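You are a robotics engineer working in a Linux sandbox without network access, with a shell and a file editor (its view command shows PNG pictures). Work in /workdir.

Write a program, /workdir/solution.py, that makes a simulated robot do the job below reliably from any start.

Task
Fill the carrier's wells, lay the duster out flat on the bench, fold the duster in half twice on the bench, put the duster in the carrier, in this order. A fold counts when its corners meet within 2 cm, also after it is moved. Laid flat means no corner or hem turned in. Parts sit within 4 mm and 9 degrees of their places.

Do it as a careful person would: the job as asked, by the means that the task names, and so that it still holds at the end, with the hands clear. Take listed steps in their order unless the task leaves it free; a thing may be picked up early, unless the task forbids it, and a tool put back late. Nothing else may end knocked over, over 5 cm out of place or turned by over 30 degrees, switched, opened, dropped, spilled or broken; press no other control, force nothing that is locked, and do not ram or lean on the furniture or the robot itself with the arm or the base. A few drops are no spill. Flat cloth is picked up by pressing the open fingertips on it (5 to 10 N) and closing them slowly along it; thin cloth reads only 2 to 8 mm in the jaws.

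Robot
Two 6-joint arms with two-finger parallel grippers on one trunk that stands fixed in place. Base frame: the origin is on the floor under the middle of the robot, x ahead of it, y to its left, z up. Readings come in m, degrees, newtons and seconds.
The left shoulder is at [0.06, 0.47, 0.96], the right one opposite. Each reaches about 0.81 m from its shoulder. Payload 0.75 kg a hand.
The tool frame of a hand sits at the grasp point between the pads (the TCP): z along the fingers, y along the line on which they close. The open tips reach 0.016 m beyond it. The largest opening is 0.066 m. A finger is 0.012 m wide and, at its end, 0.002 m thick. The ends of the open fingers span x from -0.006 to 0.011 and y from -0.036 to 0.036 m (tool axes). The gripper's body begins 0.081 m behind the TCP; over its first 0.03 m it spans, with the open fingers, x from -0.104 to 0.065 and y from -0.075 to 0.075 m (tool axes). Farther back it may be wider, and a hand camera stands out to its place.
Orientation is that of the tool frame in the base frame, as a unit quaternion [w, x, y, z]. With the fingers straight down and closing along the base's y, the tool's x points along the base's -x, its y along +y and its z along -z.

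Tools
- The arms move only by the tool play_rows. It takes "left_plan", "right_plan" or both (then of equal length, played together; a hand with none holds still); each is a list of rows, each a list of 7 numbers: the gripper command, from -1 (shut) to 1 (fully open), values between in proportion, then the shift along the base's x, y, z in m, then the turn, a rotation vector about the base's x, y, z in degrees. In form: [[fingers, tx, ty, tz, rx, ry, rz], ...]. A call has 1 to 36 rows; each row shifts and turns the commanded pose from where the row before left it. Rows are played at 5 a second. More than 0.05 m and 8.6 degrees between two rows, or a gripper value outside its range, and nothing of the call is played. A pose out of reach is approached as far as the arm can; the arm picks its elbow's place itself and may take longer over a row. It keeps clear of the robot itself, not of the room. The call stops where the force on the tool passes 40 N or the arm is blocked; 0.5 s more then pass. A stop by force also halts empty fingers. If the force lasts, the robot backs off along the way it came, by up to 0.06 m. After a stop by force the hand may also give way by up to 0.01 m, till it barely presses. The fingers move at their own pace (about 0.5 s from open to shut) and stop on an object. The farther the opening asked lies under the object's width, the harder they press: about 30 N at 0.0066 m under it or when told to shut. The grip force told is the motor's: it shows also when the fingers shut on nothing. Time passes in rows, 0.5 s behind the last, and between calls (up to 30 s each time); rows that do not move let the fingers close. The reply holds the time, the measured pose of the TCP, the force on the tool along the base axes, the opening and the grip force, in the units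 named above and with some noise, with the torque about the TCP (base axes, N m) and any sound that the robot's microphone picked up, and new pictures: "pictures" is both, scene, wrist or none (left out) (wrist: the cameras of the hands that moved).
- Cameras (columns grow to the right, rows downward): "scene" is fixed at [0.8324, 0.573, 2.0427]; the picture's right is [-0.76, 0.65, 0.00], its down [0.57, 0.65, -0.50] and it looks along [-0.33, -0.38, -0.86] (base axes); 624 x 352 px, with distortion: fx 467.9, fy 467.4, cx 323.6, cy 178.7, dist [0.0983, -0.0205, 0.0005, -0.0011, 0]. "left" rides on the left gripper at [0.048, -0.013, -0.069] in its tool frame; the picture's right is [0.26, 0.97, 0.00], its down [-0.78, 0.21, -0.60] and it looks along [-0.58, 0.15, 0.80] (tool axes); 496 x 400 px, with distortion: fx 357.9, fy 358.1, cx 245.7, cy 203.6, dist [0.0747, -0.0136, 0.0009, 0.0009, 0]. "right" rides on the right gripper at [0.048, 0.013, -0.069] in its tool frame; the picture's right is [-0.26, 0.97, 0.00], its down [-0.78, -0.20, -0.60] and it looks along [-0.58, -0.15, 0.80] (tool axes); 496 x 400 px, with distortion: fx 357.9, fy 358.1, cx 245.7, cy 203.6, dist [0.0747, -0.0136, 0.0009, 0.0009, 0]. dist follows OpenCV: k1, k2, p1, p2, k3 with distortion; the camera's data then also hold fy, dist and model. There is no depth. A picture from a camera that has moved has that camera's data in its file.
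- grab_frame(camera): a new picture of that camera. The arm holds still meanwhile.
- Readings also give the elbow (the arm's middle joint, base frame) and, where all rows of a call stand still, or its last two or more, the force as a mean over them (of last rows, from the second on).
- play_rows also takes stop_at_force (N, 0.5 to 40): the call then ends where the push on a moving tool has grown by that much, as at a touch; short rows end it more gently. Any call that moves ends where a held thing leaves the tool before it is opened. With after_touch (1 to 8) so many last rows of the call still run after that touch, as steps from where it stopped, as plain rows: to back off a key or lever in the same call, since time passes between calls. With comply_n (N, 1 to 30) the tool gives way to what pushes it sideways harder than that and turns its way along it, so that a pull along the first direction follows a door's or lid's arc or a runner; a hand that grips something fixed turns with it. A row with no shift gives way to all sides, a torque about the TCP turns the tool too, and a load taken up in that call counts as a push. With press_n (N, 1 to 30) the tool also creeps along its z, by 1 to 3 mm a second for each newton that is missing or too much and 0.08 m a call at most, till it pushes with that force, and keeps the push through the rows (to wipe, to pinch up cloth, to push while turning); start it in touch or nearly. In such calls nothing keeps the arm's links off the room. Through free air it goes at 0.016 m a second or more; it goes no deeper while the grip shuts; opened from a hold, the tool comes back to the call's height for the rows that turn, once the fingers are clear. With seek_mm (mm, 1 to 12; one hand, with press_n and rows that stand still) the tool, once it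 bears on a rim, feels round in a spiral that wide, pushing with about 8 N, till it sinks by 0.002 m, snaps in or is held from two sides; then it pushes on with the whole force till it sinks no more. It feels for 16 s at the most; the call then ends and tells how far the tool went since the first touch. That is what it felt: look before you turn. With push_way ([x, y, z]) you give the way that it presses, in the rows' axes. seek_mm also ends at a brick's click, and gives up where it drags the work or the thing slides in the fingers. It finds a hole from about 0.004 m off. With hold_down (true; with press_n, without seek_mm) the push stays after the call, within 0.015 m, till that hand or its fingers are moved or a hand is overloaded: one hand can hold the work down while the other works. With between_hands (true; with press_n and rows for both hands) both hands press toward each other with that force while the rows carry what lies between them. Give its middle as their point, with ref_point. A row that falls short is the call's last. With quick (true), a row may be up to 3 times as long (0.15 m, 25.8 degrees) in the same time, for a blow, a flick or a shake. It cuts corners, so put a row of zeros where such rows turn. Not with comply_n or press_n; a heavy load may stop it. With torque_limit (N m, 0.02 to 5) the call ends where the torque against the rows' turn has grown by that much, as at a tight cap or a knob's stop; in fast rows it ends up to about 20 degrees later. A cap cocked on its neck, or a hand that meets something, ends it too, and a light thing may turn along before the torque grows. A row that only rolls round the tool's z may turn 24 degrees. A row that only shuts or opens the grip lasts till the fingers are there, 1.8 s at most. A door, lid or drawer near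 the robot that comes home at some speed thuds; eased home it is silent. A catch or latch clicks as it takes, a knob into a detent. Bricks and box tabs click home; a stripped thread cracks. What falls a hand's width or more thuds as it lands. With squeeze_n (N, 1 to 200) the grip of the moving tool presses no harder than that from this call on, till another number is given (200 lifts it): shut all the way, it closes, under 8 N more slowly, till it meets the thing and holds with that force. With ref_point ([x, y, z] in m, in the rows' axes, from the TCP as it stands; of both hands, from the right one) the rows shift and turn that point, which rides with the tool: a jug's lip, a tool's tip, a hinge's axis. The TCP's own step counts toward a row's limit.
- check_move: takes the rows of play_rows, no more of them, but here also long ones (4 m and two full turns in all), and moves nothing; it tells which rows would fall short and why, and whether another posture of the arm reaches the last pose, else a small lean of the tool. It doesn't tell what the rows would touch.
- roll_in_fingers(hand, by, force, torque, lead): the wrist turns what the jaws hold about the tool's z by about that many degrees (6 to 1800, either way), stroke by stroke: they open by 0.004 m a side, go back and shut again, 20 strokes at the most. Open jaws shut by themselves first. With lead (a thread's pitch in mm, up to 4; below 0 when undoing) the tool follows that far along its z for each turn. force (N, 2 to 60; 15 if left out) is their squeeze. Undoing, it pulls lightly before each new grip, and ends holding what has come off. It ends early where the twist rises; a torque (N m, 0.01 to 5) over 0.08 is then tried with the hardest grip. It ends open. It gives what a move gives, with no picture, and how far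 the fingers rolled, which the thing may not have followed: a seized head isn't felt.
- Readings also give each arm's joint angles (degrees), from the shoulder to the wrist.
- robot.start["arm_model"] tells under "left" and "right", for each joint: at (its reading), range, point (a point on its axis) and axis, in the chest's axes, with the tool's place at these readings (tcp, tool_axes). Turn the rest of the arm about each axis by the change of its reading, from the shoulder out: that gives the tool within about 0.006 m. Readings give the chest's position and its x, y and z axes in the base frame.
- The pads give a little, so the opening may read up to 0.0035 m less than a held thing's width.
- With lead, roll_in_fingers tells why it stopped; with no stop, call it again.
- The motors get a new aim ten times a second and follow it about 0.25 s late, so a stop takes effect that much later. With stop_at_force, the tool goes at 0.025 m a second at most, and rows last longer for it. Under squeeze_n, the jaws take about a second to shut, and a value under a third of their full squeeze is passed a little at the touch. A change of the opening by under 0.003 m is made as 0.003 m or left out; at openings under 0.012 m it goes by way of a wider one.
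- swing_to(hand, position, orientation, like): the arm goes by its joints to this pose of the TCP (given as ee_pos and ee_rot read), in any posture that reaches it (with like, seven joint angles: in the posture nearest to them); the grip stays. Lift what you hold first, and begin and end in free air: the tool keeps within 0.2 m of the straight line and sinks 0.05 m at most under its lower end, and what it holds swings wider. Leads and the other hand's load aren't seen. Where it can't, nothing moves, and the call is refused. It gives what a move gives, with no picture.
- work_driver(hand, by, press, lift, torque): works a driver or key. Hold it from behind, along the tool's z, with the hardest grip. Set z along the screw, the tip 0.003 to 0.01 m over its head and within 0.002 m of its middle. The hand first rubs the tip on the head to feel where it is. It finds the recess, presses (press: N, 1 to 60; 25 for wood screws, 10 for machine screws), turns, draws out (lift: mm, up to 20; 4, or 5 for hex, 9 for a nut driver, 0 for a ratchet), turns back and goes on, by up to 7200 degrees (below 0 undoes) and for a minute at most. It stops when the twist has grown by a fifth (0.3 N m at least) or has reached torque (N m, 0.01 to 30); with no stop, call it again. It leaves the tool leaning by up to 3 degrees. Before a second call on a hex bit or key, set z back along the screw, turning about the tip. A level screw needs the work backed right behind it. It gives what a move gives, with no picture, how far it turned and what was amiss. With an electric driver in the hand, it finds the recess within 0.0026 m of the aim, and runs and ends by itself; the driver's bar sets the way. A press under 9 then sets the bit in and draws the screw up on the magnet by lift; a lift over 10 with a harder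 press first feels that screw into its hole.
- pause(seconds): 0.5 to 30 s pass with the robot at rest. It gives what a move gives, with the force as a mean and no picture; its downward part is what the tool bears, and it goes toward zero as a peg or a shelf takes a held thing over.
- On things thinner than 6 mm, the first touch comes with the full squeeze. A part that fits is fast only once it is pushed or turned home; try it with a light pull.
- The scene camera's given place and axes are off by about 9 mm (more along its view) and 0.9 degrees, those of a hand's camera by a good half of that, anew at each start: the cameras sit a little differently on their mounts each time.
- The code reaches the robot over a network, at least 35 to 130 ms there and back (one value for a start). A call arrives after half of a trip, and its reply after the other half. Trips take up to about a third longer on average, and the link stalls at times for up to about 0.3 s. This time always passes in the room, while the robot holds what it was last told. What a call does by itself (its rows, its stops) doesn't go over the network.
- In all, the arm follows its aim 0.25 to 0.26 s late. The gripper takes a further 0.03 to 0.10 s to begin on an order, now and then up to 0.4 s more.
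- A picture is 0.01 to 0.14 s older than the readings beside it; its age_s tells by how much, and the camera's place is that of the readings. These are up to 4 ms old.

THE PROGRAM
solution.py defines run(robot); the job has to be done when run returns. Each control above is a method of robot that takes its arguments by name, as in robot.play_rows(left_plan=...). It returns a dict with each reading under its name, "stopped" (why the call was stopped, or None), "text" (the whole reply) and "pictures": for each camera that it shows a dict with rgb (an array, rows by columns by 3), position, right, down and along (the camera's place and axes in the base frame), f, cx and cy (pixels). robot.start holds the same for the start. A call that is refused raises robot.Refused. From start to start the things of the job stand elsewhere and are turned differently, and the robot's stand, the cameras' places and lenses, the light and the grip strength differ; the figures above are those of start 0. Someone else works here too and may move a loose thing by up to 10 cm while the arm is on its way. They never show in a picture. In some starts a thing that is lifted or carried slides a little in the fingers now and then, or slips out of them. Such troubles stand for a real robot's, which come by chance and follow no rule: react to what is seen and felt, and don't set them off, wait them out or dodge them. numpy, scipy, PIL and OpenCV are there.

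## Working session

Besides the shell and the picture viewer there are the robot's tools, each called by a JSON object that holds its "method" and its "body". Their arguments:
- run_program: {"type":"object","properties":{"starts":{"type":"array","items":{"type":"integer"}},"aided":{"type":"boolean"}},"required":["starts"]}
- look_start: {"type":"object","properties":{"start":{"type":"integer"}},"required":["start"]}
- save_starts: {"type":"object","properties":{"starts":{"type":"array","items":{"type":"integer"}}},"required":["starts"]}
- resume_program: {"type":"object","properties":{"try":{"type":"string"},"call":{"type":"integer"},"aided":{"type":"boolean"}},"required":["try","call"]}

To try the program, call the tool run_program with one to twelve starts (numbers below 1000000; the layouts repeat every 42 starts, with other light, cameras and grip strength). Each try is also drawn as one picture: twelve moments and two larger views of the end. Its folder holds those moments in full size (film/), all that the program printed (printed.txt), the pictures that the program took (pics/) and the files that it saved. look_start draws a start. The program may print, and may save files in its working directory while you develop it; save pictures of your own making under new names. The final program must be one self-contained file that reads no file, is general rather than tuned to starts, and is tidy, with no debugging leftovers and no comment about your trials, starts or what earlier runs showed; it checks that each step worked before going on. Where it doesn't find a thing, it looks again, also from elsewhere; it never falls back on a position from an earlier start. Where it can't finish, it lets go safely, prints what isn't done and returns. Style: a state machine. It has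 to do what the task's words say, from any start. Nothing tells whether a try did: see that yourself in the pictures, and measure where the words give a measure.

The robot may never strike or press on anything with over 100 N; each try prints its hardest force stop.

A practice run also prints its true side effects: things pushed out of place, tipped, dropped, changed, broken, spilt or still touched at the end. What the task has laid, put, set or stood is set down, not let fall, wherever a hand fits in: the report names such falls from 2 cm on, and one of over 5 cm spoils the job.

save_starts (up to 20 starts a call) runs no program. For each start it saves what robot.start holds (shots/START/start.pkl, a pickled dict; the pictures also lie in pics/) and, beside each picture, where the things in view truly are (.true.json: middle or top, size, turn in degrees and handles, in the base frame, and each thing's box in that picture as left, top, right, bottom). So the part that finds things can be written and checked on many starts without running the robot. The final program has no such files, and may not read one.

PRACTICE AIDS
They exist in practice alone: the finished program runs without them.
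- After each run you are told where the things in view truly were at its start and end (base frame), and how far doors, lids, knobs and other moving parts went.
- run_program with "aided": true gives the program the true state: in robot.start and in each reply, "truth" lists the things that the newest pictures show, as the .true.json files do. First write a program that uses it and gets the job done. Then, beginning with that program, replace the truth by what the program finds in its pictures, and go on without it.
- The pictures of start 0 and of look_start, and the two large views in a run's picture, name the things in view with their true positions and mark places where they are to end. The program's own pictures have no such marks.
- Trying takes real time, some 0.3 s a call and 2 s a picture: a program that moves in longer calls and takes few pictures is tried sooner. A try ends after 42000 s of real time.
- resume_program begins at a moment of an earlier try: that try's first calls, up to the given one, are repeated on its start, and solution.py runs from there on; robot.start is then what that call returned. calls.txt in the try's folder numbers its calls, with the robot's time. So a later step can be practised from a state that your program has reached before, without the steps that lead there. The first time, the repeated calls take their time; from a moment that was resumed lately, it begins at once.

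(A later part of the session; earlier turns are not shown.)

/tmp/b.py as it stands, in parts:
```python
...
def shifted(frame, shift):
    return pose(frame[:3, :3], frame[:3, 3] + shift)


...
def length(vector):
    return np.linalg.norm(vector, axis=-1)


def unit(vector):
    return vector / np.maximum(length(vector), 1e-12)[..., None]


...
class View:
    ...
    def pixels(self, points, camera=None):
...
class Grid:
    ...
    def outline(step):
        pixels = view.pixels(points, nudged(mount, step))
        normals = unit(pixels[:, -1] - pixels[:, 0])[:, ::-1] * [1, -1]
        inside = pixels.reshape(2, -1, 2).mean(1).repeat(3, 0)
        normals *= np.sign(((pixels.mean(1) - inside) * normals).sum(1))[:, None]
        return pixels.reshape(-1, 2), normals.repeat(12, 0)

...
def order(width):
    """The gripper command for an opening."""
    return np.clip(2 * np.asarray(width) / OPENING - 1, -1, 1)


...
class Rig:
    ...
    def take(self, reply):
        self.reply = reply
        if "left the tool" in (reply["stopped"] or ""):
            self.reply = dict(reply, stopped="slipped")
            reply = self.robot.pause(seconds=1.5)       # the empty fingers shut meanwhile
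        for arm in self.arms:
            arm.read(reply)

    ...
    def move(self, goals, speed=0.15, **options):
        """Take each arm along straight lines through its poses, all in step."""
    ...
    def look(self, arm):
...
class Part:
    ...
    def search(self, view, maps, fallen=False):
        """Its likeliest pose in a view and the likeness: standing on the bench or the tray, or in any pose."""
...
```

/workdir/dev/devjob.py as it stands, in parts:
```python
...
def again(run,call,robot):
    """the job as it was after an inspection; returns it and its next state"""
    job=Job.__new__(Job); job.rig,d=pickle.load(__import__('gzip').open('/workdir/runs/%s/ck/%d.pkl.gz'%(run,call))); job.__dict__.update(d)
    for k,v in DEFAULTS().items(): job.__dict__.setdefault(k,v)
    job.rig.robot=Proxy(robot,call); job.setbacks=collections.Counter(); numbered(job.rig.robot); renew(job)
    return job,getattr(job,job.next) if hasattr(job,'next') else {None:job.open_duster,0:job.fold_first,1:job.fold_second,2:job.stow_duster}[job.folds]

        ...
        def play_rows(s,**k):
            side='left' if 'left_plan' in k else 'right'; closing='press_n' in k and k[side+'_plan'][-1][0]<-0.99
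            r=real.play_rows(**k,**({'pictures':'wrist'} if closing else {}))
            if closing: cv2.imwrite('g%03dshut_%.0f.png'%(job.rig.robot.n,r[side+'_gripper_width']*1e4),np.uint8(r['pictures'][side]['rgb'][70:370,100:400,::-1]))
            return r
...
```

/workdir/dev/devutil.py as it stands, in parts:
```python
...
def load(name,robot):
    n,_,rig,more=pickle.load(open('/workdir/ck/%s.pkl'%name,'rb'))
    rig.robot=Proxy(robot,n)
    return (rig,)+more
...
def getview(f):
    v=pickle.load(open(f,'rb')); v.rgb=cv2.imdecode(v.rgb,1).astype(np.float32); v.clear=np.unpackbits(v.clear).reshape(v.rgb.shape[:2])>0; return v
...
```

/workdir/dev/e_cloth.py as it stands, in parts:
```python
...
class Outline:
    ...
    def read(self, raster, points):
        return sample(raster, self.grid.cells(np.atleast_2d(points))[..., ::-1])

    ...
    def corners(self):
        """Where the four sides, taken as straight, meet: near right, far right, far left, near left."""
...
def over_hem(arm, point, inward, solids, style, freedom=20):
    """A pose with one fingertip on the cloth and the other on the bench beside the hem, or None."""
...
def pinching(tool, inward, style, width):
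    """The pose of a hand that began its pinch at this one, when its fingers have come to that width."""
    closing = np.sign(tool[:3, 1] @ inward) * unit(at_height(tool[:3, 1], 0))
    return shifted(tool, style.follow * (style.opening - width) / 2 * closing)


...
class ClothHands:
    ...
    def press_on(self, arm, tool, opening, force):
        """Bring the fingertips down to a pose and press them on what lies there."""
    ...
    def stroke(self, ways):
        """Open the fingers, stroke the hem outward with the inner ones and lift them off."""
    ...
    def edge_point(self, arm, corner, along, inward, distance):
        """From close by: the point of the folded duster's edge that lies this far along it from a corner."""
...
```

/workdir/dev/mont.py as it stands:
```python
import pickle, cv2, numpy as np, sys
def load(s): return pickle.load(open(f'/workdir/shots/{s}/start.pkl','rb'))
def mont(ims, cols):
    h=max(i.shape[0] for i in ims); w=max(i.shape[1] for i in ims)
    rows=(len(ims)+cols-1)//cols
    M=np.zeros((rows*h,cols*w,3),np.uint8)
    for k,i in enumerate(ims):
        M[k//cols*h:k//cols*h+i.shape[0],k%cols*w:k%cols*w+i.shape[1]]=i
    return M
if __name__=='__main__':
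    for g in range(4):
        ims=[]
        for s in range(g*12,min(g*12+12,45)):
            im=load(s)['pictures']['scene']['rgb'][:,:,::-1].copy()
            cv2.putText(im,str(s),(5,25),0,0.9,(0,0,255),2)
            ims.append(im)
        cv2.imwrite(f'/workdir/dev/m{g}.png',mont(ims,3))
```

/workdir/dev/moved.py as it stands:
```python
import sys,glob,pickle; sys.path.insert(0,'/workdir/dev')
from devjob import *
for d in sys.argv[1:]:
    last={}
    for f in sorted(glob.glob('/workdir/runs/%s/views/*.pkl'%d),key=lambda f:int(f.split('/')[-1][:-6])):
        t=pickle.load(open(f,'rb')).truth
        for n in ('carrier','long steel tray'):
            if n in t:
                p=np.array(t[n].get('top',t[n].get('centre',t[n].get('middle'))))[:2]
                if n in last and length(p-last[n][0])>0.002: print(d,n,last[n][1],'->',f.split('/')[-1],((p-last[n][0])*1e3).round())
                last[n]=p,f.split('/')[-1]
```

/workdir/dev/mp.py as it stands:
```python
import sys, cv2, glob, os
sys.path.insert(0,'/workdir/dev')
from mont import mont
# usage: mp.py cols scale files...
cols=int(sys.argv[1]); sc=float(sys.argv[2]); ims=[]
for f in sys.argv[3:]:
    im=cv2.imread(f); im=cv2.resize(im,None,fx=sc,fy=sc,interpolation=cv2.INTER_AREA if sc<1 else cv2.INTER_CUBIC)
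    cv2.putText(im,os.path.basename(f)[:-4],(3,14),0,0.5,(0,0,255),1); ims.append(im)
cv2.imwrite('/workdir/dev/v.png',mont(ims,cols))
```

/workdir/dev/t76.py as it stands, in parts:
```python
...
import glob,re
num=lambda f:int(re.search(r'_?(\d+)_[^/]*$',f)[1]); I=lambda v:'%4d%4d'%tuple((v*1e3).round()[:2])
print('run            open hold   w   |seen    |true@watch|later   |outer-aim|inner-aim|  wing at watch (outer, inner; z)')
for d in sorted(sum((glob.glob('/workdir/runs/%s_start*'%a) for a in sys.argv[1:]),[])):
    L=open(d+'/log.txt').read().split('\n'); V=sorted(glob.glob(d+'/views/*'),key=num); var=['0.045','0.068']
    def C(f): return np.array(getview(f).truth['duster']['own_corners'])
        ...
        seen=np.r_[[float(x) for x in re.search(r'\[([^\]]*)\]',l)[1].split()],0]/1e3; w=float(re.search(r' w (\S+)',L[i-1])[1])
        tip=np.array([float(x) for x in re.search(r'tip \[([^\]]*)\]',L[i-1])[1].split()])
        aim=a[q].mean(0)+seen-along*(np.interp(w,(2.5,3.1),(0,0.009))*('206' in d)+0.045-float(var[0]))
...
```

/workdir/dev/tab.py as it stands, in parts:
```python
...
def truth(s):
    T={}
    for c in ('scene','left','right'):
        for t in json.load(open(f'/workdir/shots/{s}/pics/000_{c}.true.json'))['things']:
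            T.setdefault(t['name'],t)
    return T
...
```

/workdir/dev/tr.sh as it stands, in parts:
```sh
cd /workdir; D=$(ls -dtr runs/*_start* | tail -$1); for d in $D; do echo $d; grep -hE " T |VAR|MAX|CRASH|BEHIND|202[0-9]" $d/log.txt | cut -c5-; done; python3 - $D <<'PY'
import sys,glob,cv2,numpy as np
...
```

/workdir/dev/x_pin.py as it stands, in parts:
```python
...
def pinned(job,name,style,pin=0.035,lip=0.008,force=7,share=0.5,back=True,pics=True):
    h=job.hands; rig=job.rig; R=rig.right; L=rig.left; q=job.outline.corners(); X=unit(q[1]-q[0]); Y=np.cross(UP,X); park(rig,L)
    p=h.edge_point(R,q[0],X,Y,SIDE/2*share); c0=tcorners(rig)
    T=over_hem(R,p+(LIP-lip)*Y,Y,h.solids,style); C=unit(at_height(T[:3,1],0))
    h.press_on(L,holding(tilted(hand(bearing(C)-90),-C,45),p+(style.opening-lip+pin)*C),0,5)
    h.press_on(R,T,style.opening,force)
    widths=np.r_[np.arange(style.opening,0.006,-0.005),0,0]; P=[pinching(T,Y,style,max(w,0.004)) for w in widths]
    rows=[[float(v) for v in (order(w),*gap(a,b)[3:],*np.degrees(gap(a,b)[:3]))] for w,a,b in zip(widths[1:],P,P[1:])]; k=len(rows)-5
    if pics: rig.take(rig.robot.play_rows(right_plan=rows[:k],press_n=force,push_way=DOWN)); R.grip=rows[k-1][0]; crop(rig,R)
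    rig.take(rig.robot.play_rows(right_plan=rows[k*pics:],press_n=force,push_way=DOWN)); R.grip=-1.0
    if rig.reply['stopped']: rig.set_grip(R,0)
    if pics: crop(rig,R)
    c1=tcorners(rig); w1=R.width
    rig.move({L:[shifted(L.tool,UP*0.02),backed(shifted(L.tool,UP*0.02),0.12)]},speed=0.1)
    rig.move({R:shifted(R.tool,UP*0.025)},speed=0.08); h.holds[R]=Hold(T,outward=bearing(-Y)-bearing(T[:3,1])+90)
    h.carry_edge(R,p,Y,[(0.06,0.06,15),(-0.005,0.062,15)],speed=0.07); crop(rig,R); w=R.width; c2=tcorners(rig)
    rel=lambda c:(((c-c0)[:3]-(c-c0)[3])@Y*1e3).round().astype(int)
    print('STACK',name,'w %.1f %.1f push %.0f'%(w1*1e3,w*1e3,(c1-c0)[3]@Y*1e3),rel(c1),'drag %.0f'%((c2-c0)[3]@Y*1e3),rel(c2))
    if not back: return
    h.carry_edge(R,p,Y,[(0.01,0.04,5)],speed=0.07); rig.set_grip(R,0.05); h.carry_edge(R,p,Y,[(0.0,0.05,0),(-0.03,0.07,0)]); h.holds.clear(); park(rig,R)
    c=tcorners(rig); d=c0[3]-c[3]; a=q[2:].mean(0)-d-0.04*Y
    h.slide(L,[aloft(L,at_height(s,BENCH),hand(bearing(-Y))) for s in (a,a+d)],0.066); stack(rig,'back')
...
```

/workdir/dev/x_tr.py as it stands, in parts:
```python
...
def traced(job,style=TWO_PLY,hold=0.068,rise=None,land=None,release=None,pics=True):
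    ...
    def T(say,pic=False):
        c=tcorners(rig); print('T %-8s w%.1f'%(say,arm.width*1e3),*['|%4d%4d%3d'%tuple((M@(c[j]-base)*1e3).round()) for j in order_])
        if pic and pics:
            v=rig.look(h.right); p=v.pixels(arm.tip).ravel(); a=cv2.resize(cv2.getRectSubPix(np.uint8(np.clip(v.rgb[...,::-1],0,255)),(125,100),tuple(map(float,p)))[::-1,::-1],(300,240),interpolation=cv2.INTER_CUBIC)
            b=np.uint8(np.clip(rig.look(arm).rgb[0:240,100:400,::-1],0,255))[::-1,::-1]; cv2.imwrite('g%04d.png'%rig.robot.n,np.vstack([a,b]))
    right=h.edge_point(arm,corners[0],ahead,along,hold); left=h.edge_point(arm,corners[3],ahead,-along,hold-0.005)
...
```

View /workdir/dev/v.png

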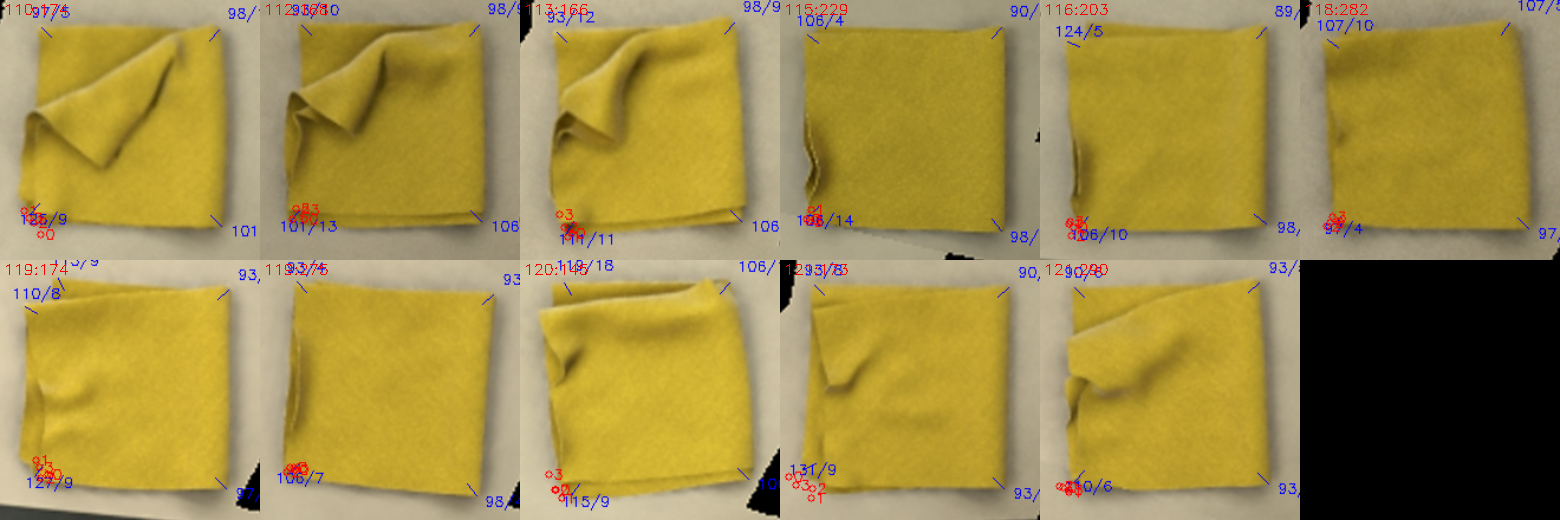

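```bash
cd /workdir/dev; cat > t77.py <<'EOF'
# fold 2: hand view after the lift + R's view at the top
from devjob import *
import glob,re
num=lambda f:int(re.search(r'_?(\d+)_[^/]*$',f)[1]); ims=[]
for d in sorted(sum((glob.glob('/workdir/runs/%s_*start*'%a) for a in sys.argv[1:]),[])):
    L=open(d+'/log.txt').read().split('\n'); V=sorted(glob.glob(d+'/views/*'),key=num)
    for i,l in enumerate(L):
        if 'BEHIND' not in l: continue
        n=int(l.split()[0]); k=[num(f) for f in V].index(n)
        if k+1>=len(V) or not V[k+1].endswith('r.pkl'): continue
        a,b=getview(V[k]),getview(V[k+1]); m=[x for x in L[i:] if 'carried' in x][0]
        tip=np.array([float(x) for x in re.search(r'tip \[([^\]]*)\]',m)[1].split()]); p=b.pixels(tip-UP*0.03).ravel()
        A=cv2.resize(np.uint8(a.rgb[::-1,::-1,::-1]),(250,200),interpolation=cv2.INTER_AREA)
        B=cv2.resize(cv2.getRectSubPix(np.uint8(b.rgb[...,::-1]),(160,128),tuple(map(float,p)))[::-1,::-1],(250,200),interpolation=cv2.INTER_CUBIC)
        im=np.vstack([A,B]); cv2.putText(im,d.split('start')[1][:3]+':%d w'%n+re.search(r' w (\S+)',m)[1],(3,14),0,0.5,(0,0,255),1); ims.append(im)
        pl=[x for x in L[:i] if 'PINCH' in x][-1]; print(d.split('start')[1][:3],re.sub(' +',' ',pl)[:110],*[x[8:32] for x in L[i:i+4] if 'DRAGGED' in x])
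ims+=[ims[0]*0]*(-len(ims)%7); cv2.imwrite('v.png',np.vstack([np.hstack(ims[i:i+7]) for i in range(0,len(ims),7)]))
EOF
python3 t77.py 215 213 214; grep -h "PINCH l" ../runs/215_start111/log.txt | cut -c1-120
```

```text
52 357 PINCH l t=584 tip [0.378 0.043 0.763] lean 3 str 0.90 F [ 3.6 -4.1 -3. ] w 2.4 
52 357 PINCH l t=584 tip [0.381 0.041 0.764] lean 2 str 0.90 F [ 5.4 -7.2 -2.9] w 2.2 
110 186 PINCH l t=325 tip [0.361 0.037 0.763] lean 3 str 0.88 F [-0.4 -0.5 -2.2] w 3.0  RAGGED [ -3. -14.] [ 0.2
112 180 PINCH l t=306 tip [0.382 0.033 0.761] lean 6 str 0.89 F [ 2.1 -3.7 -2.4] w 2.6  RAGGED [ -3. -14.] [ 0.2
113 178 PINCH l t=306 tip [0.371 0.056 0.763] lean 3 str 0.87 F [ 0.3 -0.9 -3.7] w 2.9  RAGGED [ -2. -13.] [ 0.2
115 241 PINCH l t=384 tip [0.354 0.082 0.766] lean 3 str 0.82 F [ 2.4 -4.9 -3.7] w 5.2  RAGGED [ -1. -15.] [ 0.2
116 215 PINCH l t=384 tip [0.376 0.083 0.764] lean 3 str 0.84 F [ 4.7 -5.8 -3. ] w 4.5  RAGGED [ -2. -12.] [ 0.2
117 323 PINCH l t=591 tip [0.354 0.05 0.763] lean 3 str 0.86 F [ 0.8 -0.3 -2. ] w 5.8  RAGGED [ -1. -10.] [ 0.2
118 294 PINCH l t=506 tip [0.362 0.01 0.764] lean 6 str 0.90 F [ 3.5 -7.3 -3.2] w 6.1  RAGGED [ -2. -12.] [ 0.2
119 186 PINCH l t=326 tip [0.353 0.03 0.762] lean 2 str 0.88 F [ 2.7 -3.8 -3.3] w 3.0  RAGGED [ -4. -18.] [ 0.2
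119 287 PINCH l t=501 tip [0.372 0.053 0.763] lean 3 str 0.87 F [-0.2 -0.3 -3.1] w 4.6  RAGGED [ -2. -10.] [ 0.2
120 157 PINCH l t=270 tip [0.391 0.043 0.766] lean 3 str 0.90 F [ 6.6 -7.4 -3.4] w 4.1  RAGGED [ -1. -11.] [ 0.2
121 185 PINCH l t=312 tip [0.334 0.028 0.766] lean 3 str 0.87 F [ 1.7 -1.7 -2.2] w 3.0  RAGGED [ -2. -21.] [ 0.2
121 302 PINCH l t=513 tip [0.366 0.046 0.768] lean 3 str 0.88 F [ 0. -0.3 -3.2] w 2.8  RAGGED [  2. -13.] [ 0.2
 72    PINCH l t=139 tip [0.602 0.147 0.755] lean 20 str 0.92 F [ 0.6  0.2 -2.9] w 1.6  
111    PINCH l t=205 tip [0.314 0.324 0.764] lean 3 str 0.48 F [-0.2  0.6 -4.3] w 0.8  
123    PINCH l t=222 tip [0.311 0.319 0.764] lean 3 str 0.48 F [-0.5  0.3 -3.9] w 1.6  
166    PINCH l t=288 tip [0.388 0.037 0.762] lean 6 str 0.89 F [ 1.7 -2.1 -3.9] w 8.8  
196    PINCH l t=337 tip [0.381 0.027 0.761] lean 6 str 0.90 F [ 2.8 -3.4 -2.4] w 10.0  
240    PINCH l t=406 tip [0.362 0.082 0.762] lean 3 str 0.83 F [ 0.5 -0.1 -2.9] w 8.0  
270    PINCH l t=454 tip [0.36  0.071 0.761] lean 3 str 0.84 F [ 3.1 -2.9 -3.4] w 10.8  
289    PINCH l t=487 tip [0.347 0.185 0.765] lean 0 str 0.67 F [ 0.2 -0.3 -3. ] w 1.8  
314    PINCH l t=530 tip [0.383 0.322 0.762] lean 3 str 0.59 F [ 0.1  0.  -3.9] w 2.2  
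```

View /workdir/dev/v.png

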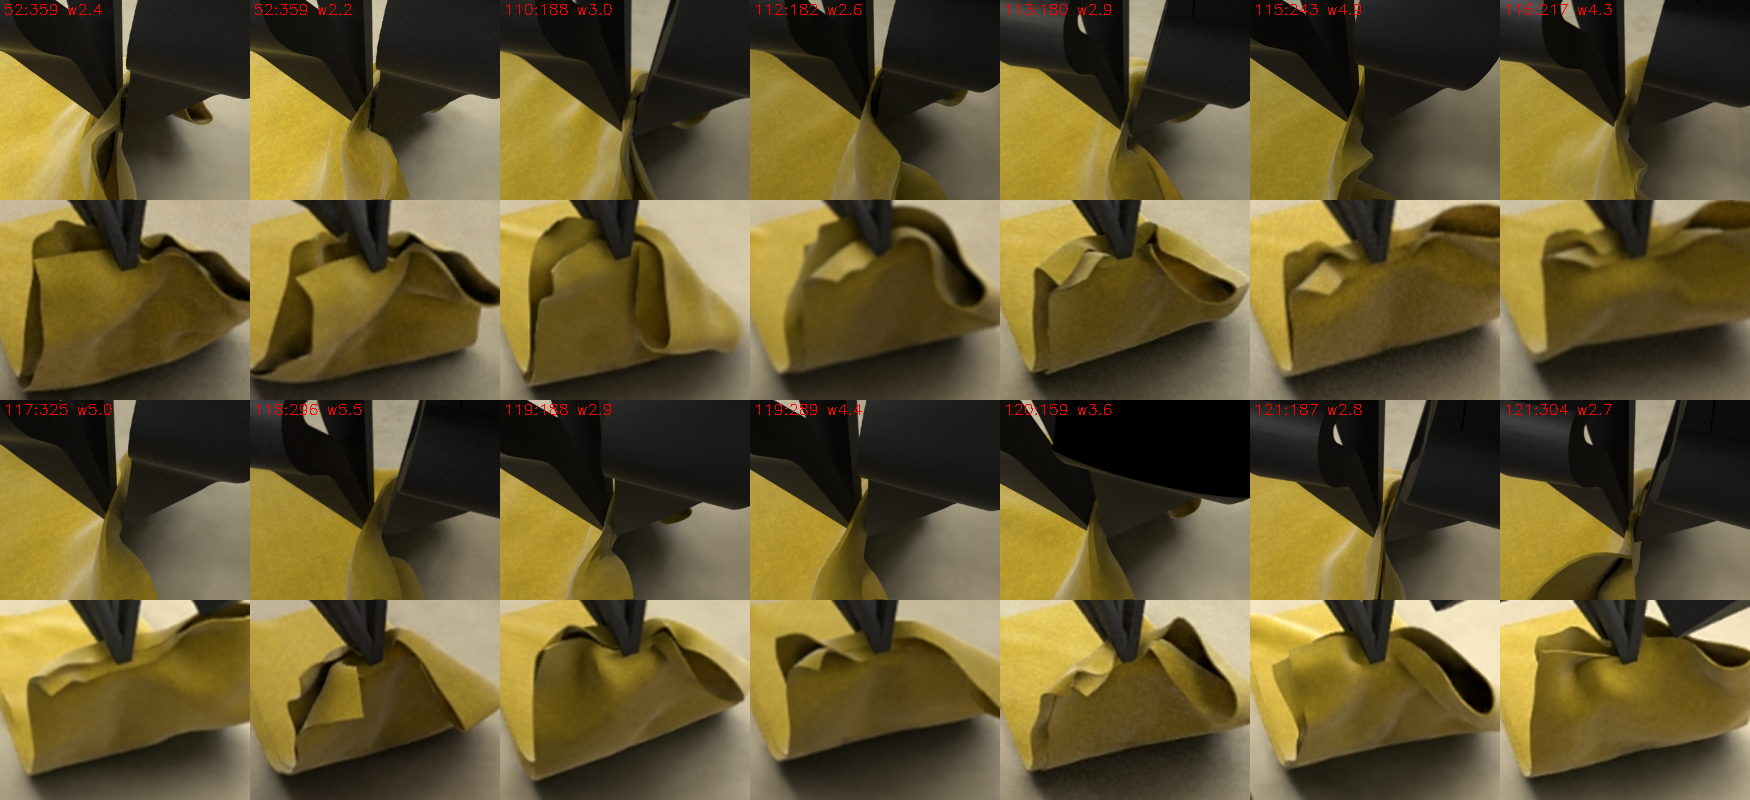

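```bash
cd /workdir/dev; cat > x_pf.py <<'EOF'
from devjob import *
def filmed(job,hold,style,force=7,lip=0.008,side=0,chunk=2,film=True,step=0.005):
    import e_cloth
    h=job.hands; rig=job.rig; arm=h.left; corners=job.outline.corners(); along=unit(corners[3]-corners[0]); ahead=np.cross(along,UP); inward=-along if side else along
    e_cloth.LIP=lip; p=h.edge_point(arm,corners[3*side],ahead,inward,hold); tool=over_hem(arm,p,inward,h.solids,style); e_cloth.LIP=0.008
    h.press_on(arm,tool,style.opening,force); ims=[]
    def pic():
        v=rig.look(arm); q=v.pixels(arm.tip).ravel(); a=cv2.getRectSubPix(np.uint8(np.clip(v.rgb[...,::-1]*1.3,0,255)),(220,200),(float(q[0]),float(q[1])))[::-1,::-1].copy()
        cv2.putText(a,'%.1f'%(arm.width*1e3),(3,14),0,0.5,(0,0,255),1); ims.append(a)
    widths=np.r_[np.arange(style.opening,0.006,-step),0,0]; tools=[pinching(tool,inward,style,max(w,0.004)) for w in widths]
    rows=[np.r_[order(w),s[3:],0,0,0].tolist() for w,s in zip(widths[1:],map(gap,tools,tools[1:]))]
    if film: pic()
    else: chunk=36
    for i in range(0,len(rows),chunk):
        rig.take(rig.robot.play_rows(left_plan=rows[i:i+chunk],press_n=force,push_way=DOWN))
        if film: pic()
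    arm.grip=-1.0; w0=arm.width; rig.move({arm:shifted(arm.tool,UP*0.025)},speed=0.08); pic(); w=arm.width
    print('SAMPLE',side,hold,tuple(style[:3]),force,lip,step,'w %.1f %.1f'%(w0*1e3,w*1e3))
    cv2.imwrite('g%04d.png'%rig.robot.n,np.hstack(ims))
    rig.move({arm:shifted(tools[-1],0.012*UP)},speed=0.08); h.stroke({arm:-inward})
EOF
cat > ../solution.py <<'EOF'
import sys; sys.path.insert(0,'/workdir/dev')
from x_pf import *
@guarded
def run(robot):
    job,st=again('215_start110',173,robot)
    filmed(job,0.068,TWO_PLY)
    filmed(job,0.068,TWO_PLY,side=1)
    filmed(job,0.1,Pinch(0.05,1.0,1.5),lip=0.004)
    filmed(job,0.1,Pinch(0.05,1.0,1.5),side=1,lip=0.004)
EOF
```

```text
(no output)
```

{"method": "resume_program", "body": {"try": "215_start110", "call": 173, "aided": true}}

```text
start 110: the program ran to its end; ended at 422 s after 93 calls; force stops 0; side effects: none; picture: runs/216_start110/film.png
truly, at the start (base frame, m): screen spray middle [0.624, -0.416, 0.796], turned -86.0 degrees; contact cleaner middle [0.614, -0.286, 0.791], turned -86.0 degrees; dusting brush middle [0.606, -0.162, 0.784], turned -86.0 degrees; heat paste middle [0.628, -0.481, 0.767], turned -86.0 degrees; solder dispenser middle [0.619, -0.351, 0.775], turned -86.0 degrees; fuse pack middle [0.61, -0.221, 0.77], turned -86.0 degrees; duster middle [0.504, 0.124, 0.761], its own corners [[0.478, 0.13, 0.741], [0.426, 0.059, 0.761], [0.63, 0.103, 0.741], [0.536, 0.231, 0.742]], 24% lying open; carrier top [0.42, -0.266, 0.744], turned -88.0 degrees; folded blue t-shirt middle [0.514, -0.732, 0.769], turned -86.0 degrees; folded blue t-shirt middle [0.52, -0.739, 0.749], turned -89.0 degrees
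truly, at the end (base frame, m): screen spray middle [0.624, -0.416, 0.796], turned -86.0 degrees; contact cleaner middle [0.614, -0.286, 0.791], turned -86.0 degrees; dusting brush middle [0.606, -0.162, 0.784], turned -86.0 degrees; heat paste middle [0.628, -0.481, 0.767], turned -86.0 degrees; solder dispenser middle [0.619, -0.351, 0.775], turned -86.0 degrees; fuse pack middle [0.61, -0.221, 0.77], turned -86.0 degrees; duster middle [0.38, 0.176, 0.742], its own corners [[0.305, 0.343, 0.743], [0.311, 0.018, 0.743], [0.297, 0.012, 0.741], [0.312, 0.348, 0.741]], 50% lying open; carrier top [0.42, -0.266, 0.744], turned -88.0 degrees; blue lead middle [0.438, 0.534, 0.743]; blue plug middle [0.308, 0.53, 0.746], turned -88.0 degrees; white lead middle [0.436, 0.589, 0.743]; white plug middle [0.302, 0.585, 0.746], turned -88.0 degrees; house-call carrier middle [0.423, -0.331, 0.757], turned -88.0 degrees; yellow lead middle [0.434, 0.644, 0.743]; yellow plug middle [0.308, 0.641, 0.746], turned -88.0 degrees; folded blue t-shirt middle [0.514, -0.732, 0.769], turned -86.0 degrees
```

```bash
cd /workdir/dev; grep -h "SAMPLE\|CRASH" ../runs/216_*/log.txt; python3 mp.py 1 1 ../runs/216_*/g0*.png
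```

```text
193 SAMPLE 0 0.068 (0.05, 1.0, 2.9) 7 0.008 0.005 w 50.4 3.0
216 SAMPLE 1 0.068 (0.05, 1.0, 2.9) 7 0.008 0.005 w 49.8 2.4
239 SAMPLE 0 0.1 (0.05, 1.0, 1.5) 7 0.004 0.005 w 49.5 3.3
262 SAMPLE 1 0.1 (0.05, 1.0, 1.5) 7 0.004 0.005 w 49.8 5.4
```

View /workdir/dev/v.png

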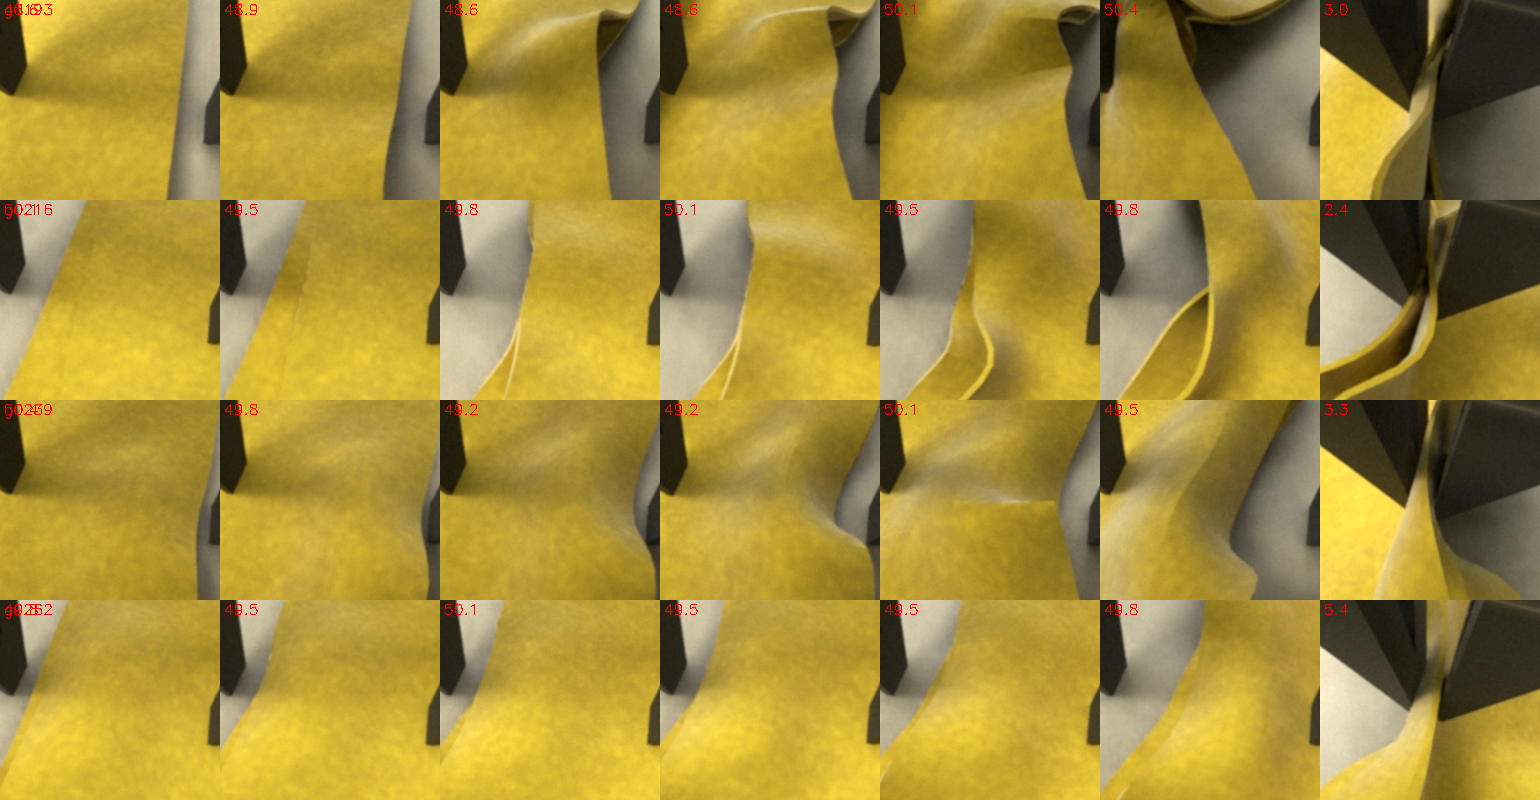

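```bash
cd /workdir/dev; cat > t78.py <<'EOF'
import glob,re,sys,collections
R=collections.defaultdict(list)
for d in sorted(glob.glob('/workdir/runs/*_start*')):
    try: L=open(d+'/log.txt').read().split('\n')
    except: continue
    for i,l in enumerate(L):
        if 'PINCH l' in l and any('EDGE' in x for x in L[max(0,i-3):i]):
            w=re.search(r' w (\S+)',l)[1]; b=[re.search(r'BEHIND (\d+)',x)[1] for x in L[i:i+4] if 'BEHIND' in x]
            t=[x for x in L[i:i+25] if 'TRUE' in x]; m=''
            if t and any('DRAGGED' in x for x in L[i:i+8]):
                m='>%d'%max(float(x) for x in re.search(r'\) \[([^\]]*)\]',t[0])[1].split())
            R[d.split('/')[-1].split('_')[0]].append(w+('b'+b[0] if b and int(b[0])>18 else '')+m)
for k,v in R.items():
    if len(v)>2: print(k,*v)
EOF
python3 t78.py | cut -c1-330 | tail -22
```

```text
203 10.8 10.5 3.2b24>19
205 8.1 4.5>23 11.5 8.4 3.1>30 11.4 6.2>18 3.2>18 6.7>23
206 2.9>39 2.2b62 2.6>33 3.4>22 2.7 3.0>33 2.9>35 2.2>26 2.9>17 2.9>44 2.6>25 3.4>29 2.5>56 2.5 2.4>31 3.4>27 3.2>29 3.5>29
215 3.0>26 8.8 10.0 8.0 10.8 8.2 2.6>20 2.9>28 5.2>20 4.5>16 5.8 6.1>21 3.0>18 4.6>15 4.1>25 3.0>27 2.8>14
```

```bash
cd /workdir/dev; grep "NEARHEM" ../runs/215_*/log.txt | cut -c18-90; python3 moved.py 215 | head -30; cat t73.py; python3 t73.py 215 | head -5
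```

```text
111/log.txt:297    NEARHEM 102.0 94.0 0.32 0.232 0.0038463207106381805
114/log.txt:301    NEARHEM 98.0 94.0 0.332 0.266 0.00925032690244611
115/log.txt:288    NEARHEM 98.0 86.0 0.299 0.252 0.0072383083712888
119/log.txt:227    NEARHEM 98.0 90.0 0.329 0.279 0.011490901130144662
121/log.txt:226    NEARHEM 86.0 96.0 0.334 0.261 0.013518776951875944
# close views of the strips' corners right after fold 1
from devjob import *
import glob,re
ims=[]; num=lambda f:int(re.search(r'_?(\d+)_[^/]*$',f)[1])
for d in sorted(sum((glob.glob('/workdir/runs/%s_start*'%a) for a in sys.argv[1:]),[])):
    L=open(d+'/log.txt').read().split('\n'); last=0; first=True
    for i,l in enumerate(L):
        if 'CORNER' in l: last=1
        if 'SPREAD 0' in l and last:
            last=0; n=int(l.split()[0]); row=[]
            for f in [f for f in sorted(glob.glob(d+'/views/*'),key=num) if num(f)>=n][:2]:
                v=getview(f); c=np.array(v.truth['duster']['own_corners']); c=c[np.argsort(c[:,1])]; c=c[2:] if row else c[:2]; c=c[np.argsort(c[:,2])]
                p=v.pixels(c.mean(0)+[0.012,-0.012 if row else 0.012,0]).ravel().astype(int); im=cv2.getRectSubPix(np.uint8(v.rgb[...,::-1]),(110,110),tuple(map(float,p)))[::-1,::-1]
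                im=cv2.resize(im,(190,190),interpolation=cv2.INTER_CUBIC); cv2.putText(im,'%d %d %d'%tuple((c[1]-c[0])*1e3),(3,185),0,0.5,(0,0,255),1); row.append(im)
            im=np.hstack(row[::-1]).copy(); cv2.putText(im,d.split('start')[1]+':%d'%n,(3,14),0,0.5,(0,0,255),1); im[:,-2:]=0; ims.append(im)
ims=ims[:24]; ims+=[ims[0]*0]*(-len(ims)%4); cv2.imwrite('v.png',np.vstack([np.hstack(ims[i:i+4]) for i in range(0,len(ims),4)]))
```

View /workdir/dev/v.png

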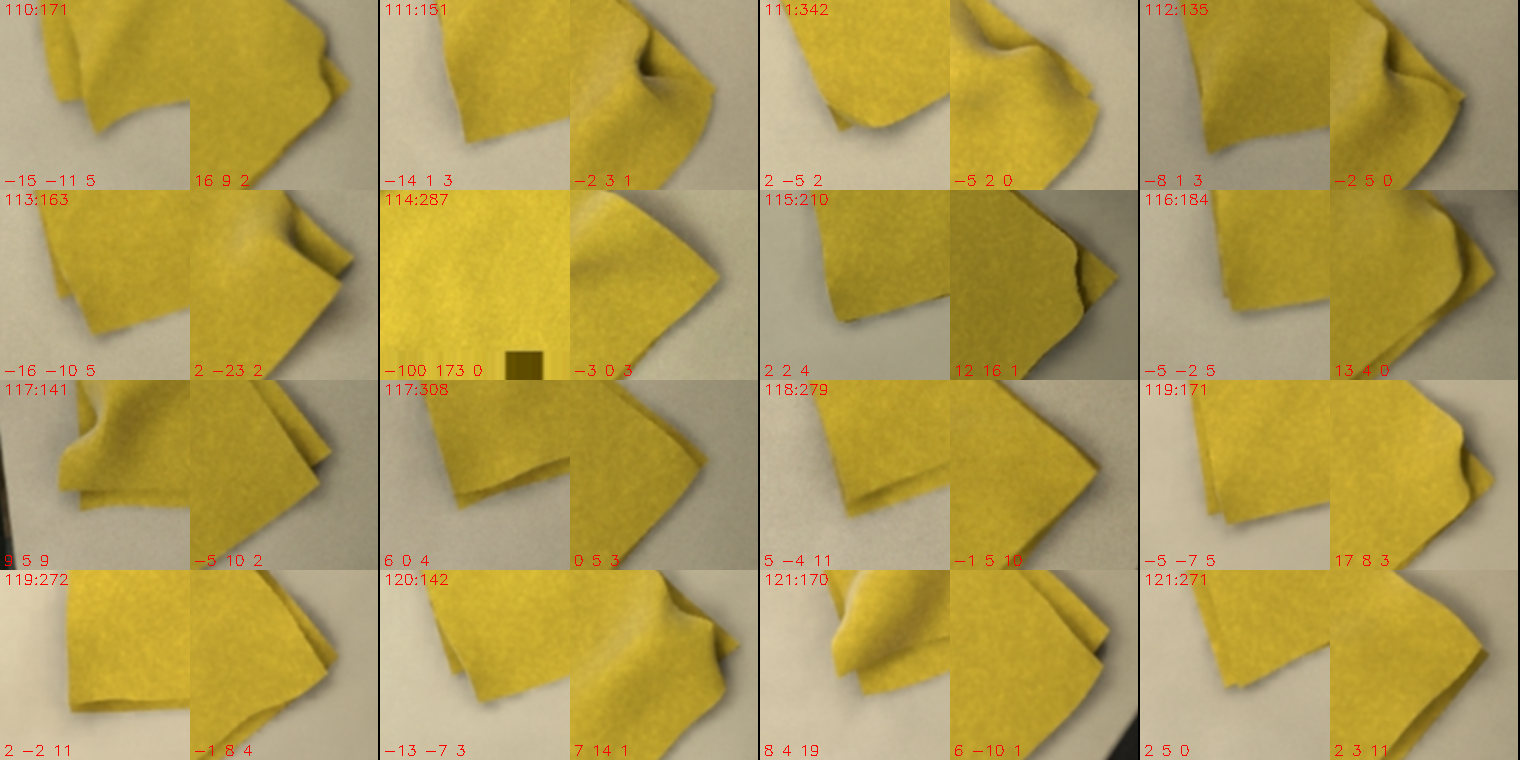

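```bash
cd /workdir/dev; cat > t79.py <<'EOF'
# fold 1: pinch widths, final hand places vs. lower corners
from devjob import *
import glob,re
num=lambda f:int(re.search(r'_?(\d+)_[^/]*$',f)[1]); I=lambda v:'%4d%4d'%tuple((v*1e3).round()[:2])
tipof=lambda l:np.array([float(x) for x in re.search(r'tip \[([^\]]*)\]',l)[1].split()])
print('id        wR  wL held|seenR-true|seenL-true|movedR |movedL |tipR-low z|tipL-low z|topR    |topL')
for d in sorted(sum((glob.glob('/workdir/runs/%s_start*'%a) for a in sys.argv[1:]),[])):
    L=open(d+'/log.txt').read().split('\n'); last=None; V=sorted(glob.glob(d+'/views/*'),key=num)
    for i,l in enumerate(L):
        if 'CORNER' in l: last=i
        if 'SWING' in l: last=None
        if 'SHAPE' in l and last:
            n=int(L[last].split()[0]); k=[num(f) for f in V].index(n); a,b=[np.array(getview(f).truth['duster']['own_corners']) for f in V[k:k+2]]
            o=np.argsort(a[:,2]); lo=o[:2][np.argsort(a[o[:2],1])]; hi=o[2:][np.argsort(a[o[2:],1])]
            tips=[tipof([x for x in L[last:i] if 'carried '+s in x][-1]) for s in 'rl']; P=[[x for x in L[:i] if 'PINCH '+s in x][-1] for s in 'rl']
            print('%3s:%-4d'%(d.split('start')[1],n),*[re.search(r' w (\S+)',p)[1] for p in P],re.search(r'lean (\S+)',P[0])[1],'c%d'%hi[0],*['|'+I(b[j]-a[j]) for j in lo],*['|'+I(t-b[j])+'%3d'%((t[2]-BENCH)*1e3) for t,j in zip(tips,lo)],*['|'+I(b[h]-b[j])+'%3d'%((b[h,2]-BENCH)*1e3) for h,j in zip(hi,lo)],'| low',I(b[lo[0]]),I(b[lo[1]]-b[lo[0]]))
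            last=None
EOF
python3 t79.py 215 206
```

```text
id        wR  wL held|seenR-true|seenL-true|movedR |movedL |tipR-low z|tipL-low z|topR    |topL
103:296  1.9 2.6 3 c1 | -10  20 |   0  21 |  13   0 16 |  -3 -45 14 | -13  12  5 |  -6 -19  2 | low  317  30   29 335
105:170  1.9 1.9 10 c1 |  -2  -1 |  -1   0 |   2  36 16 |   7 -11 15 |  -5  16  3 | -15  -3  3 | low  307  12    1 335
108:144  2.6 1.8 3 c1 | -13 -20 |  -6 -15 |  15  35 16 |  10 -13 15 |  18   6  3 | -12 -10  6 | low  320   7    9 337
108:509  1.8 1.8 3 c2 | -10 -13 | -12  -3 |  15  24 15 |  12 -19 15 |   7  -2 14 |  -1  -2  9 | low  286  45    1 334
 85:279  2.0 1.6 3 c1 | -20  -9 |  -1  -5 |  11  20 16 |   2 -23 16 |   7  -3 17 |  -9  -5  8 | low  290  17   27 332
 85:530  2.1 1.7 3 c1 | -18  -2 |   0   1 |  17  14 16 |  -4 -29 14 |   5  -7  7 | -14 -12  3 | low  287  37   52 334
 86:201  1.9 1.6 3 c1 |  -3 -47 | -30 -43 |   6  65 15 |  28  21 14 |   6  13  3 |   0   4  4 | low  311 -29   -5 338
 86:476  1.3 1.9 3 c1 |  -4  -5 |  -2   1 |   4  20 14 |  -5 -24 15 |   1   6 11 |  -5  -2  5 | low  316  19   27 337
 87:121  1.3 1.9 3 c1 |  -9  -4 |  -8  -1 |  19  15 14 |  14 -28 14 |   5   5  6 |  10  -1 17 | low  282   6   35 335
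 87:383  1.9 1.6 3 c1 |  -6  -1 |  -4   7 |  20   9 14 |   0 -25 15 |   0   2  9 | -10  -2 14 | low  285  25   49 327
 89:620  2.0 2.0 3 c0 |  -4  -5 |  -6   3 |  10  12 16 |   2 -24 14 |   1  -5 15 |  -7  -7 12 | low  303  33   34 329
 91:139  2.2 1.8 3 c1 |  -7  -4 |  -7  -3 |   8  19 15 |   7 -22 16 |  14  17  3 |   3  -3  4 | low  289   2   13 334
 91:591  2.2 2.2 4 c0 |  -3  -2 |  -3   3 |   3  15 14 |  -3 -29 15 |  -2  -1 10 |   8 -16  3 | low  313  43   29 334
 94:123  1.9 2.0 3 c1 |  -7  -3 |  -3   1 |   9  21 15 |   0 -21 15 |   2   4  7 |   9   0 18 | low  318   4   28 335
 95:120  1.9 2.2 3 c1 |   1  -2 | -14   3 |   7  19 14 |   7 -26 15 |  -7  15  8 |   9   1  4 | low  309  58   50 332
 95:183  1.7 1.9 20 c2 |  -3  -1 |   0   0 |  10  18 16 | -10 -20 14 |   3   3  7 |   8  -2 11 | low  295  44   53 330
 98:120  1.8 2.0 3 c1 |  -5  -1 |  -2   1 |   9  21 16 |   5 -18 15 |   0   4  7 |  -2   0  3 | low  291  20    3 333
 98:381  1.8 2.1 3 c0 |  -5   1 |  -3   3 |  12  15 14 |   5 -22 16 |   3  -4  2 |   5 -18  3 | low  293  46   24 331
110:157  2.1 1.8 3 c1 |  -7 -12 |  -5  -8 |  15  37 16 |  11  -9 14 |  16   9  3 | -15 -12  6 | low  292  11   24 335
111:137  2.6 1.6 3 c1 |  -1  -6 |  -2  -4 |   4  31 15 |   6 -17 16 |  -2   4  2 | -14   1  4 | low  335   5   -1 337
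111:328  2.4 2.2 10 c2 |   3 -19 | -11 -20 |  -3  46 14 |  16   1 14 |  -6   3  1 |   2  -5  3 | low  349 -19  -40 333
112:121  1.9 1.9 3 c1 |   2 -10 |  -3  -4 |   5  43 15 |   3  -5 13 |  -2   5  5 |  -8   1  4 | low  332   7    4 337
113:147  2.5 1.8 3 c1 |   2  -7 |  -5  -3 |   1  34 16 |  11 -11 15 |  -2  24  3 | -16 -10  6 | low  313  21   -2 335
114:271  1.6 1.6 3 c2 |  -5  -7 |  -1  -4 |   8  27 13 |   7 -18 14 |  -3  -1  4 |  -9  -7  5 | low  335  11  -20 337
115:198  2.3 1.8 3 c1 |  -1 -12 |  -8  -8 |   7  35 15 |  13 -10 14 |  12  16  3 |   2   2  5 | low  289  12    5 339
116:170  2.0 1.5 6 c1 | -15   0 |   1   2 |  20  17 15 |   9 -27 15 |  13   4  4 |  -5  -2  6 | low  310  20   27 332
117:129  2.2 2.5 3 c1 |  -1   2 |  -8   5 |  14  21 16 |  15 -23 15 |  -5  11  8 |   9   5 10 | low  301  50   33 333
117:294  1.8 2.2 3 c3 |  -1  -3 |  -9   2 |  13  24 14 |  19 -19 14 |   0   6  4 |   7   0  5 | low  288  12  -11 337
118:265  1.9 1.9 3 c2 |  -1 -31 | -17 -26 |   3  50 14 |  19   2 15 |  -1   5 11 |   5  -4 12 | low  296 -20    6 338
119:159  1.9 1.9 3 c1 | -14 -21 | -13 -17 |  20  46 16 |  13  -1 14 |  17   8  4 |  -5  -7  6 | low  285   2   30 337
119:260  1.9 1.7 3 c2 |  -8  -8 |  -7  -5 |  18  34 16 |   5 -13 14 |  -1   8  5 |   2  -2 12 | low  306  22   40 336
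120:128  2.3 1.9 3 c1 |  -2  -1 |   0   0 |   5  21 16 |   8 -24 15 |   7  14  3 | -13  -8  4 | low  332  11  -17 335
121:156  1.9 1.5 3 c1 |  -6 -11 |  -9  -2 |   6  23 15 |  12 -19 15 |  -6  10  7 |   9   4 20 | low  275   2    4 336
121:255  1.7 1.9 20 c2 |  -5  -8 |  -5  -3 |   1  25 15 |  13 -21 14 |   2   3 12 |  -2  -5  4 | low  309 -17   -9 339
```

```bash
cd /workdir/dev; cat > t80.py <<'EOF'
# close views of packets' corners
from devjob import *
import glob,re
ims=[]; num=lambda f:int(re.search(r'_?(\d+)_[^/]*$',f)[1])
for d in sorted(sum((glob.glob('/workdir/runs/%s_start*'%a) for a in sys.argv[1:]),[])):
    L=open(d+'/log.txt').read().split('\n'); V={num(f):f for f in glob.glob(d+'/views/*')}; S=[l for l in L if 'SPREAD' in l]
    for a,b in zip(S,S[1:]):
        if 'SPREAD 2' not in b: continue
        col=[]
        for l in (b,a):
            n=int(l.split()[0]); v=getview(V[n]); im=cv2.resize(np.uint8(v.rgb[20:260,130:370,::-1])[::-1,::-1],(300,300),interpolation=cv2.INTER_CUBIC)
            cv2.putText(im,d.split('start')[1]+':%d s'%n+l.split()[-1],(3,14),0,0.5,(0,0,255),1); col.append(im)
        ims.append(np.vstack(col))
ims+=[ims[0]*0]*(-len(ims)%5); cv2.imwrite('v.png',np.vstack([np.hstack(ims[i:i+5]) for i in range(0,len(ims),5)]))
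EOF
python3 t80.py 215; grep -h -B1 "SPREAD 2" ../runs/215_*/log.txt | grep POINTS
```

```text
260    POINTS [461 377] [461 377] [468 366] [467 363]
232    POINTS [472 384] [470 386] [485 367] [490 369]
311    POINTS [448 313] [448 316] [466 298] [464 296]
304    POINTS [500 346] [500 346] [500 346] [504 329]
321    POINTS [423 330] [459 337] [461 335] [462 333]
```

View /workdir/dev/v.png

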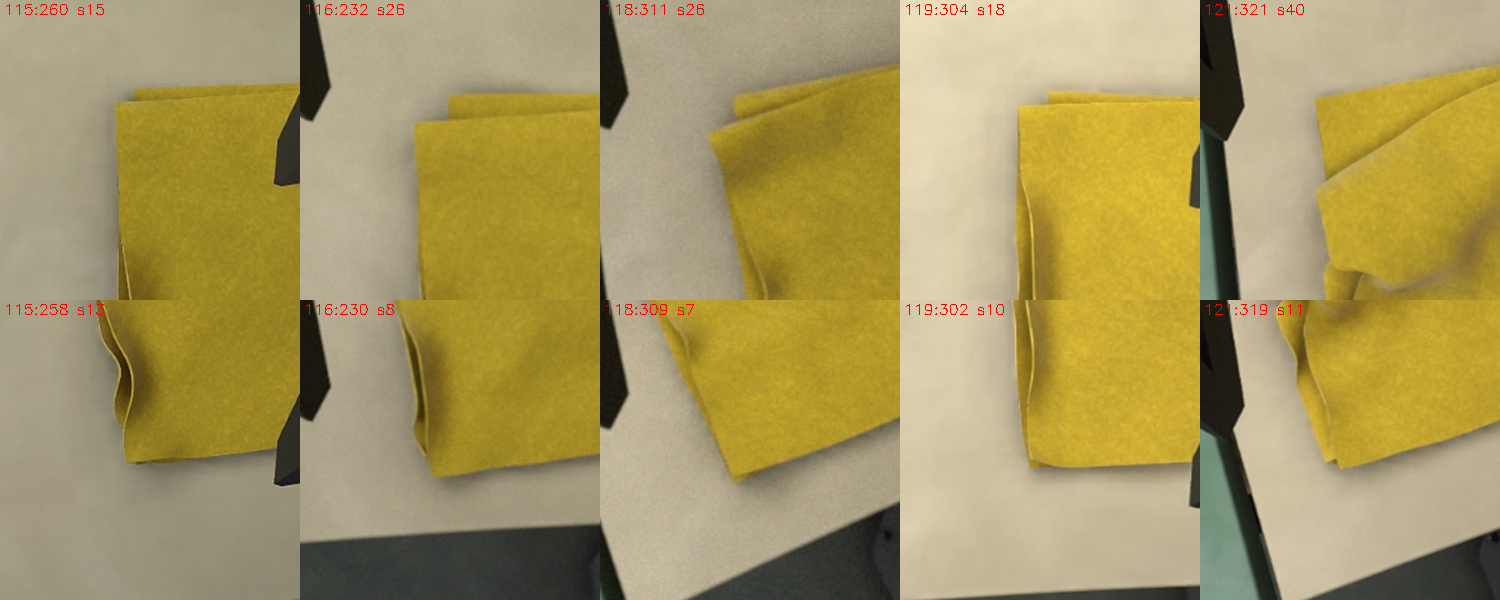

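```bash
cd /workdir/dev; cat > moved.py <<'EOF'
from devjob import *
import glob,re
num=lambda f:int(re.search(r'_?(\d+)_[^/]*$',f)[1])
for d in sorted(glob.glob('/workdir/runs/%s_start%s'%(sys.argv[1],sys.argv[2] if len(sys.argv)>2 else '*'))):
    last={}
    for f in sorted(glob.glob(d+'/views/*'),key=num):
        T=pickle.load(open(f,'rb')).truth
        for k in ('dusting brush','long steel tray','house-call carrier','blue lead','blue plug'):
            if k in T and k!='blue plug':
                c=np.array(T[k].get('centre',[0,0,0]))
                if k in last and length(c-last[k][1])>0.004: print(d[-8:],k,last[k][0],num(f),((c-last[k][1])*1e3).round())
                last[k]=num(f),c
EOF
python3 moved.py 215
```

```text
start115 dusting brush 58 84 [  2. -14.   0.]
start115 long steel tray 58 93 [ 0. -5.  0.]
start119 dusting brush 58 83 [ -4. -28.   0.]
start119 long steel tray 58 83 [ -3. -28.   0.]
```

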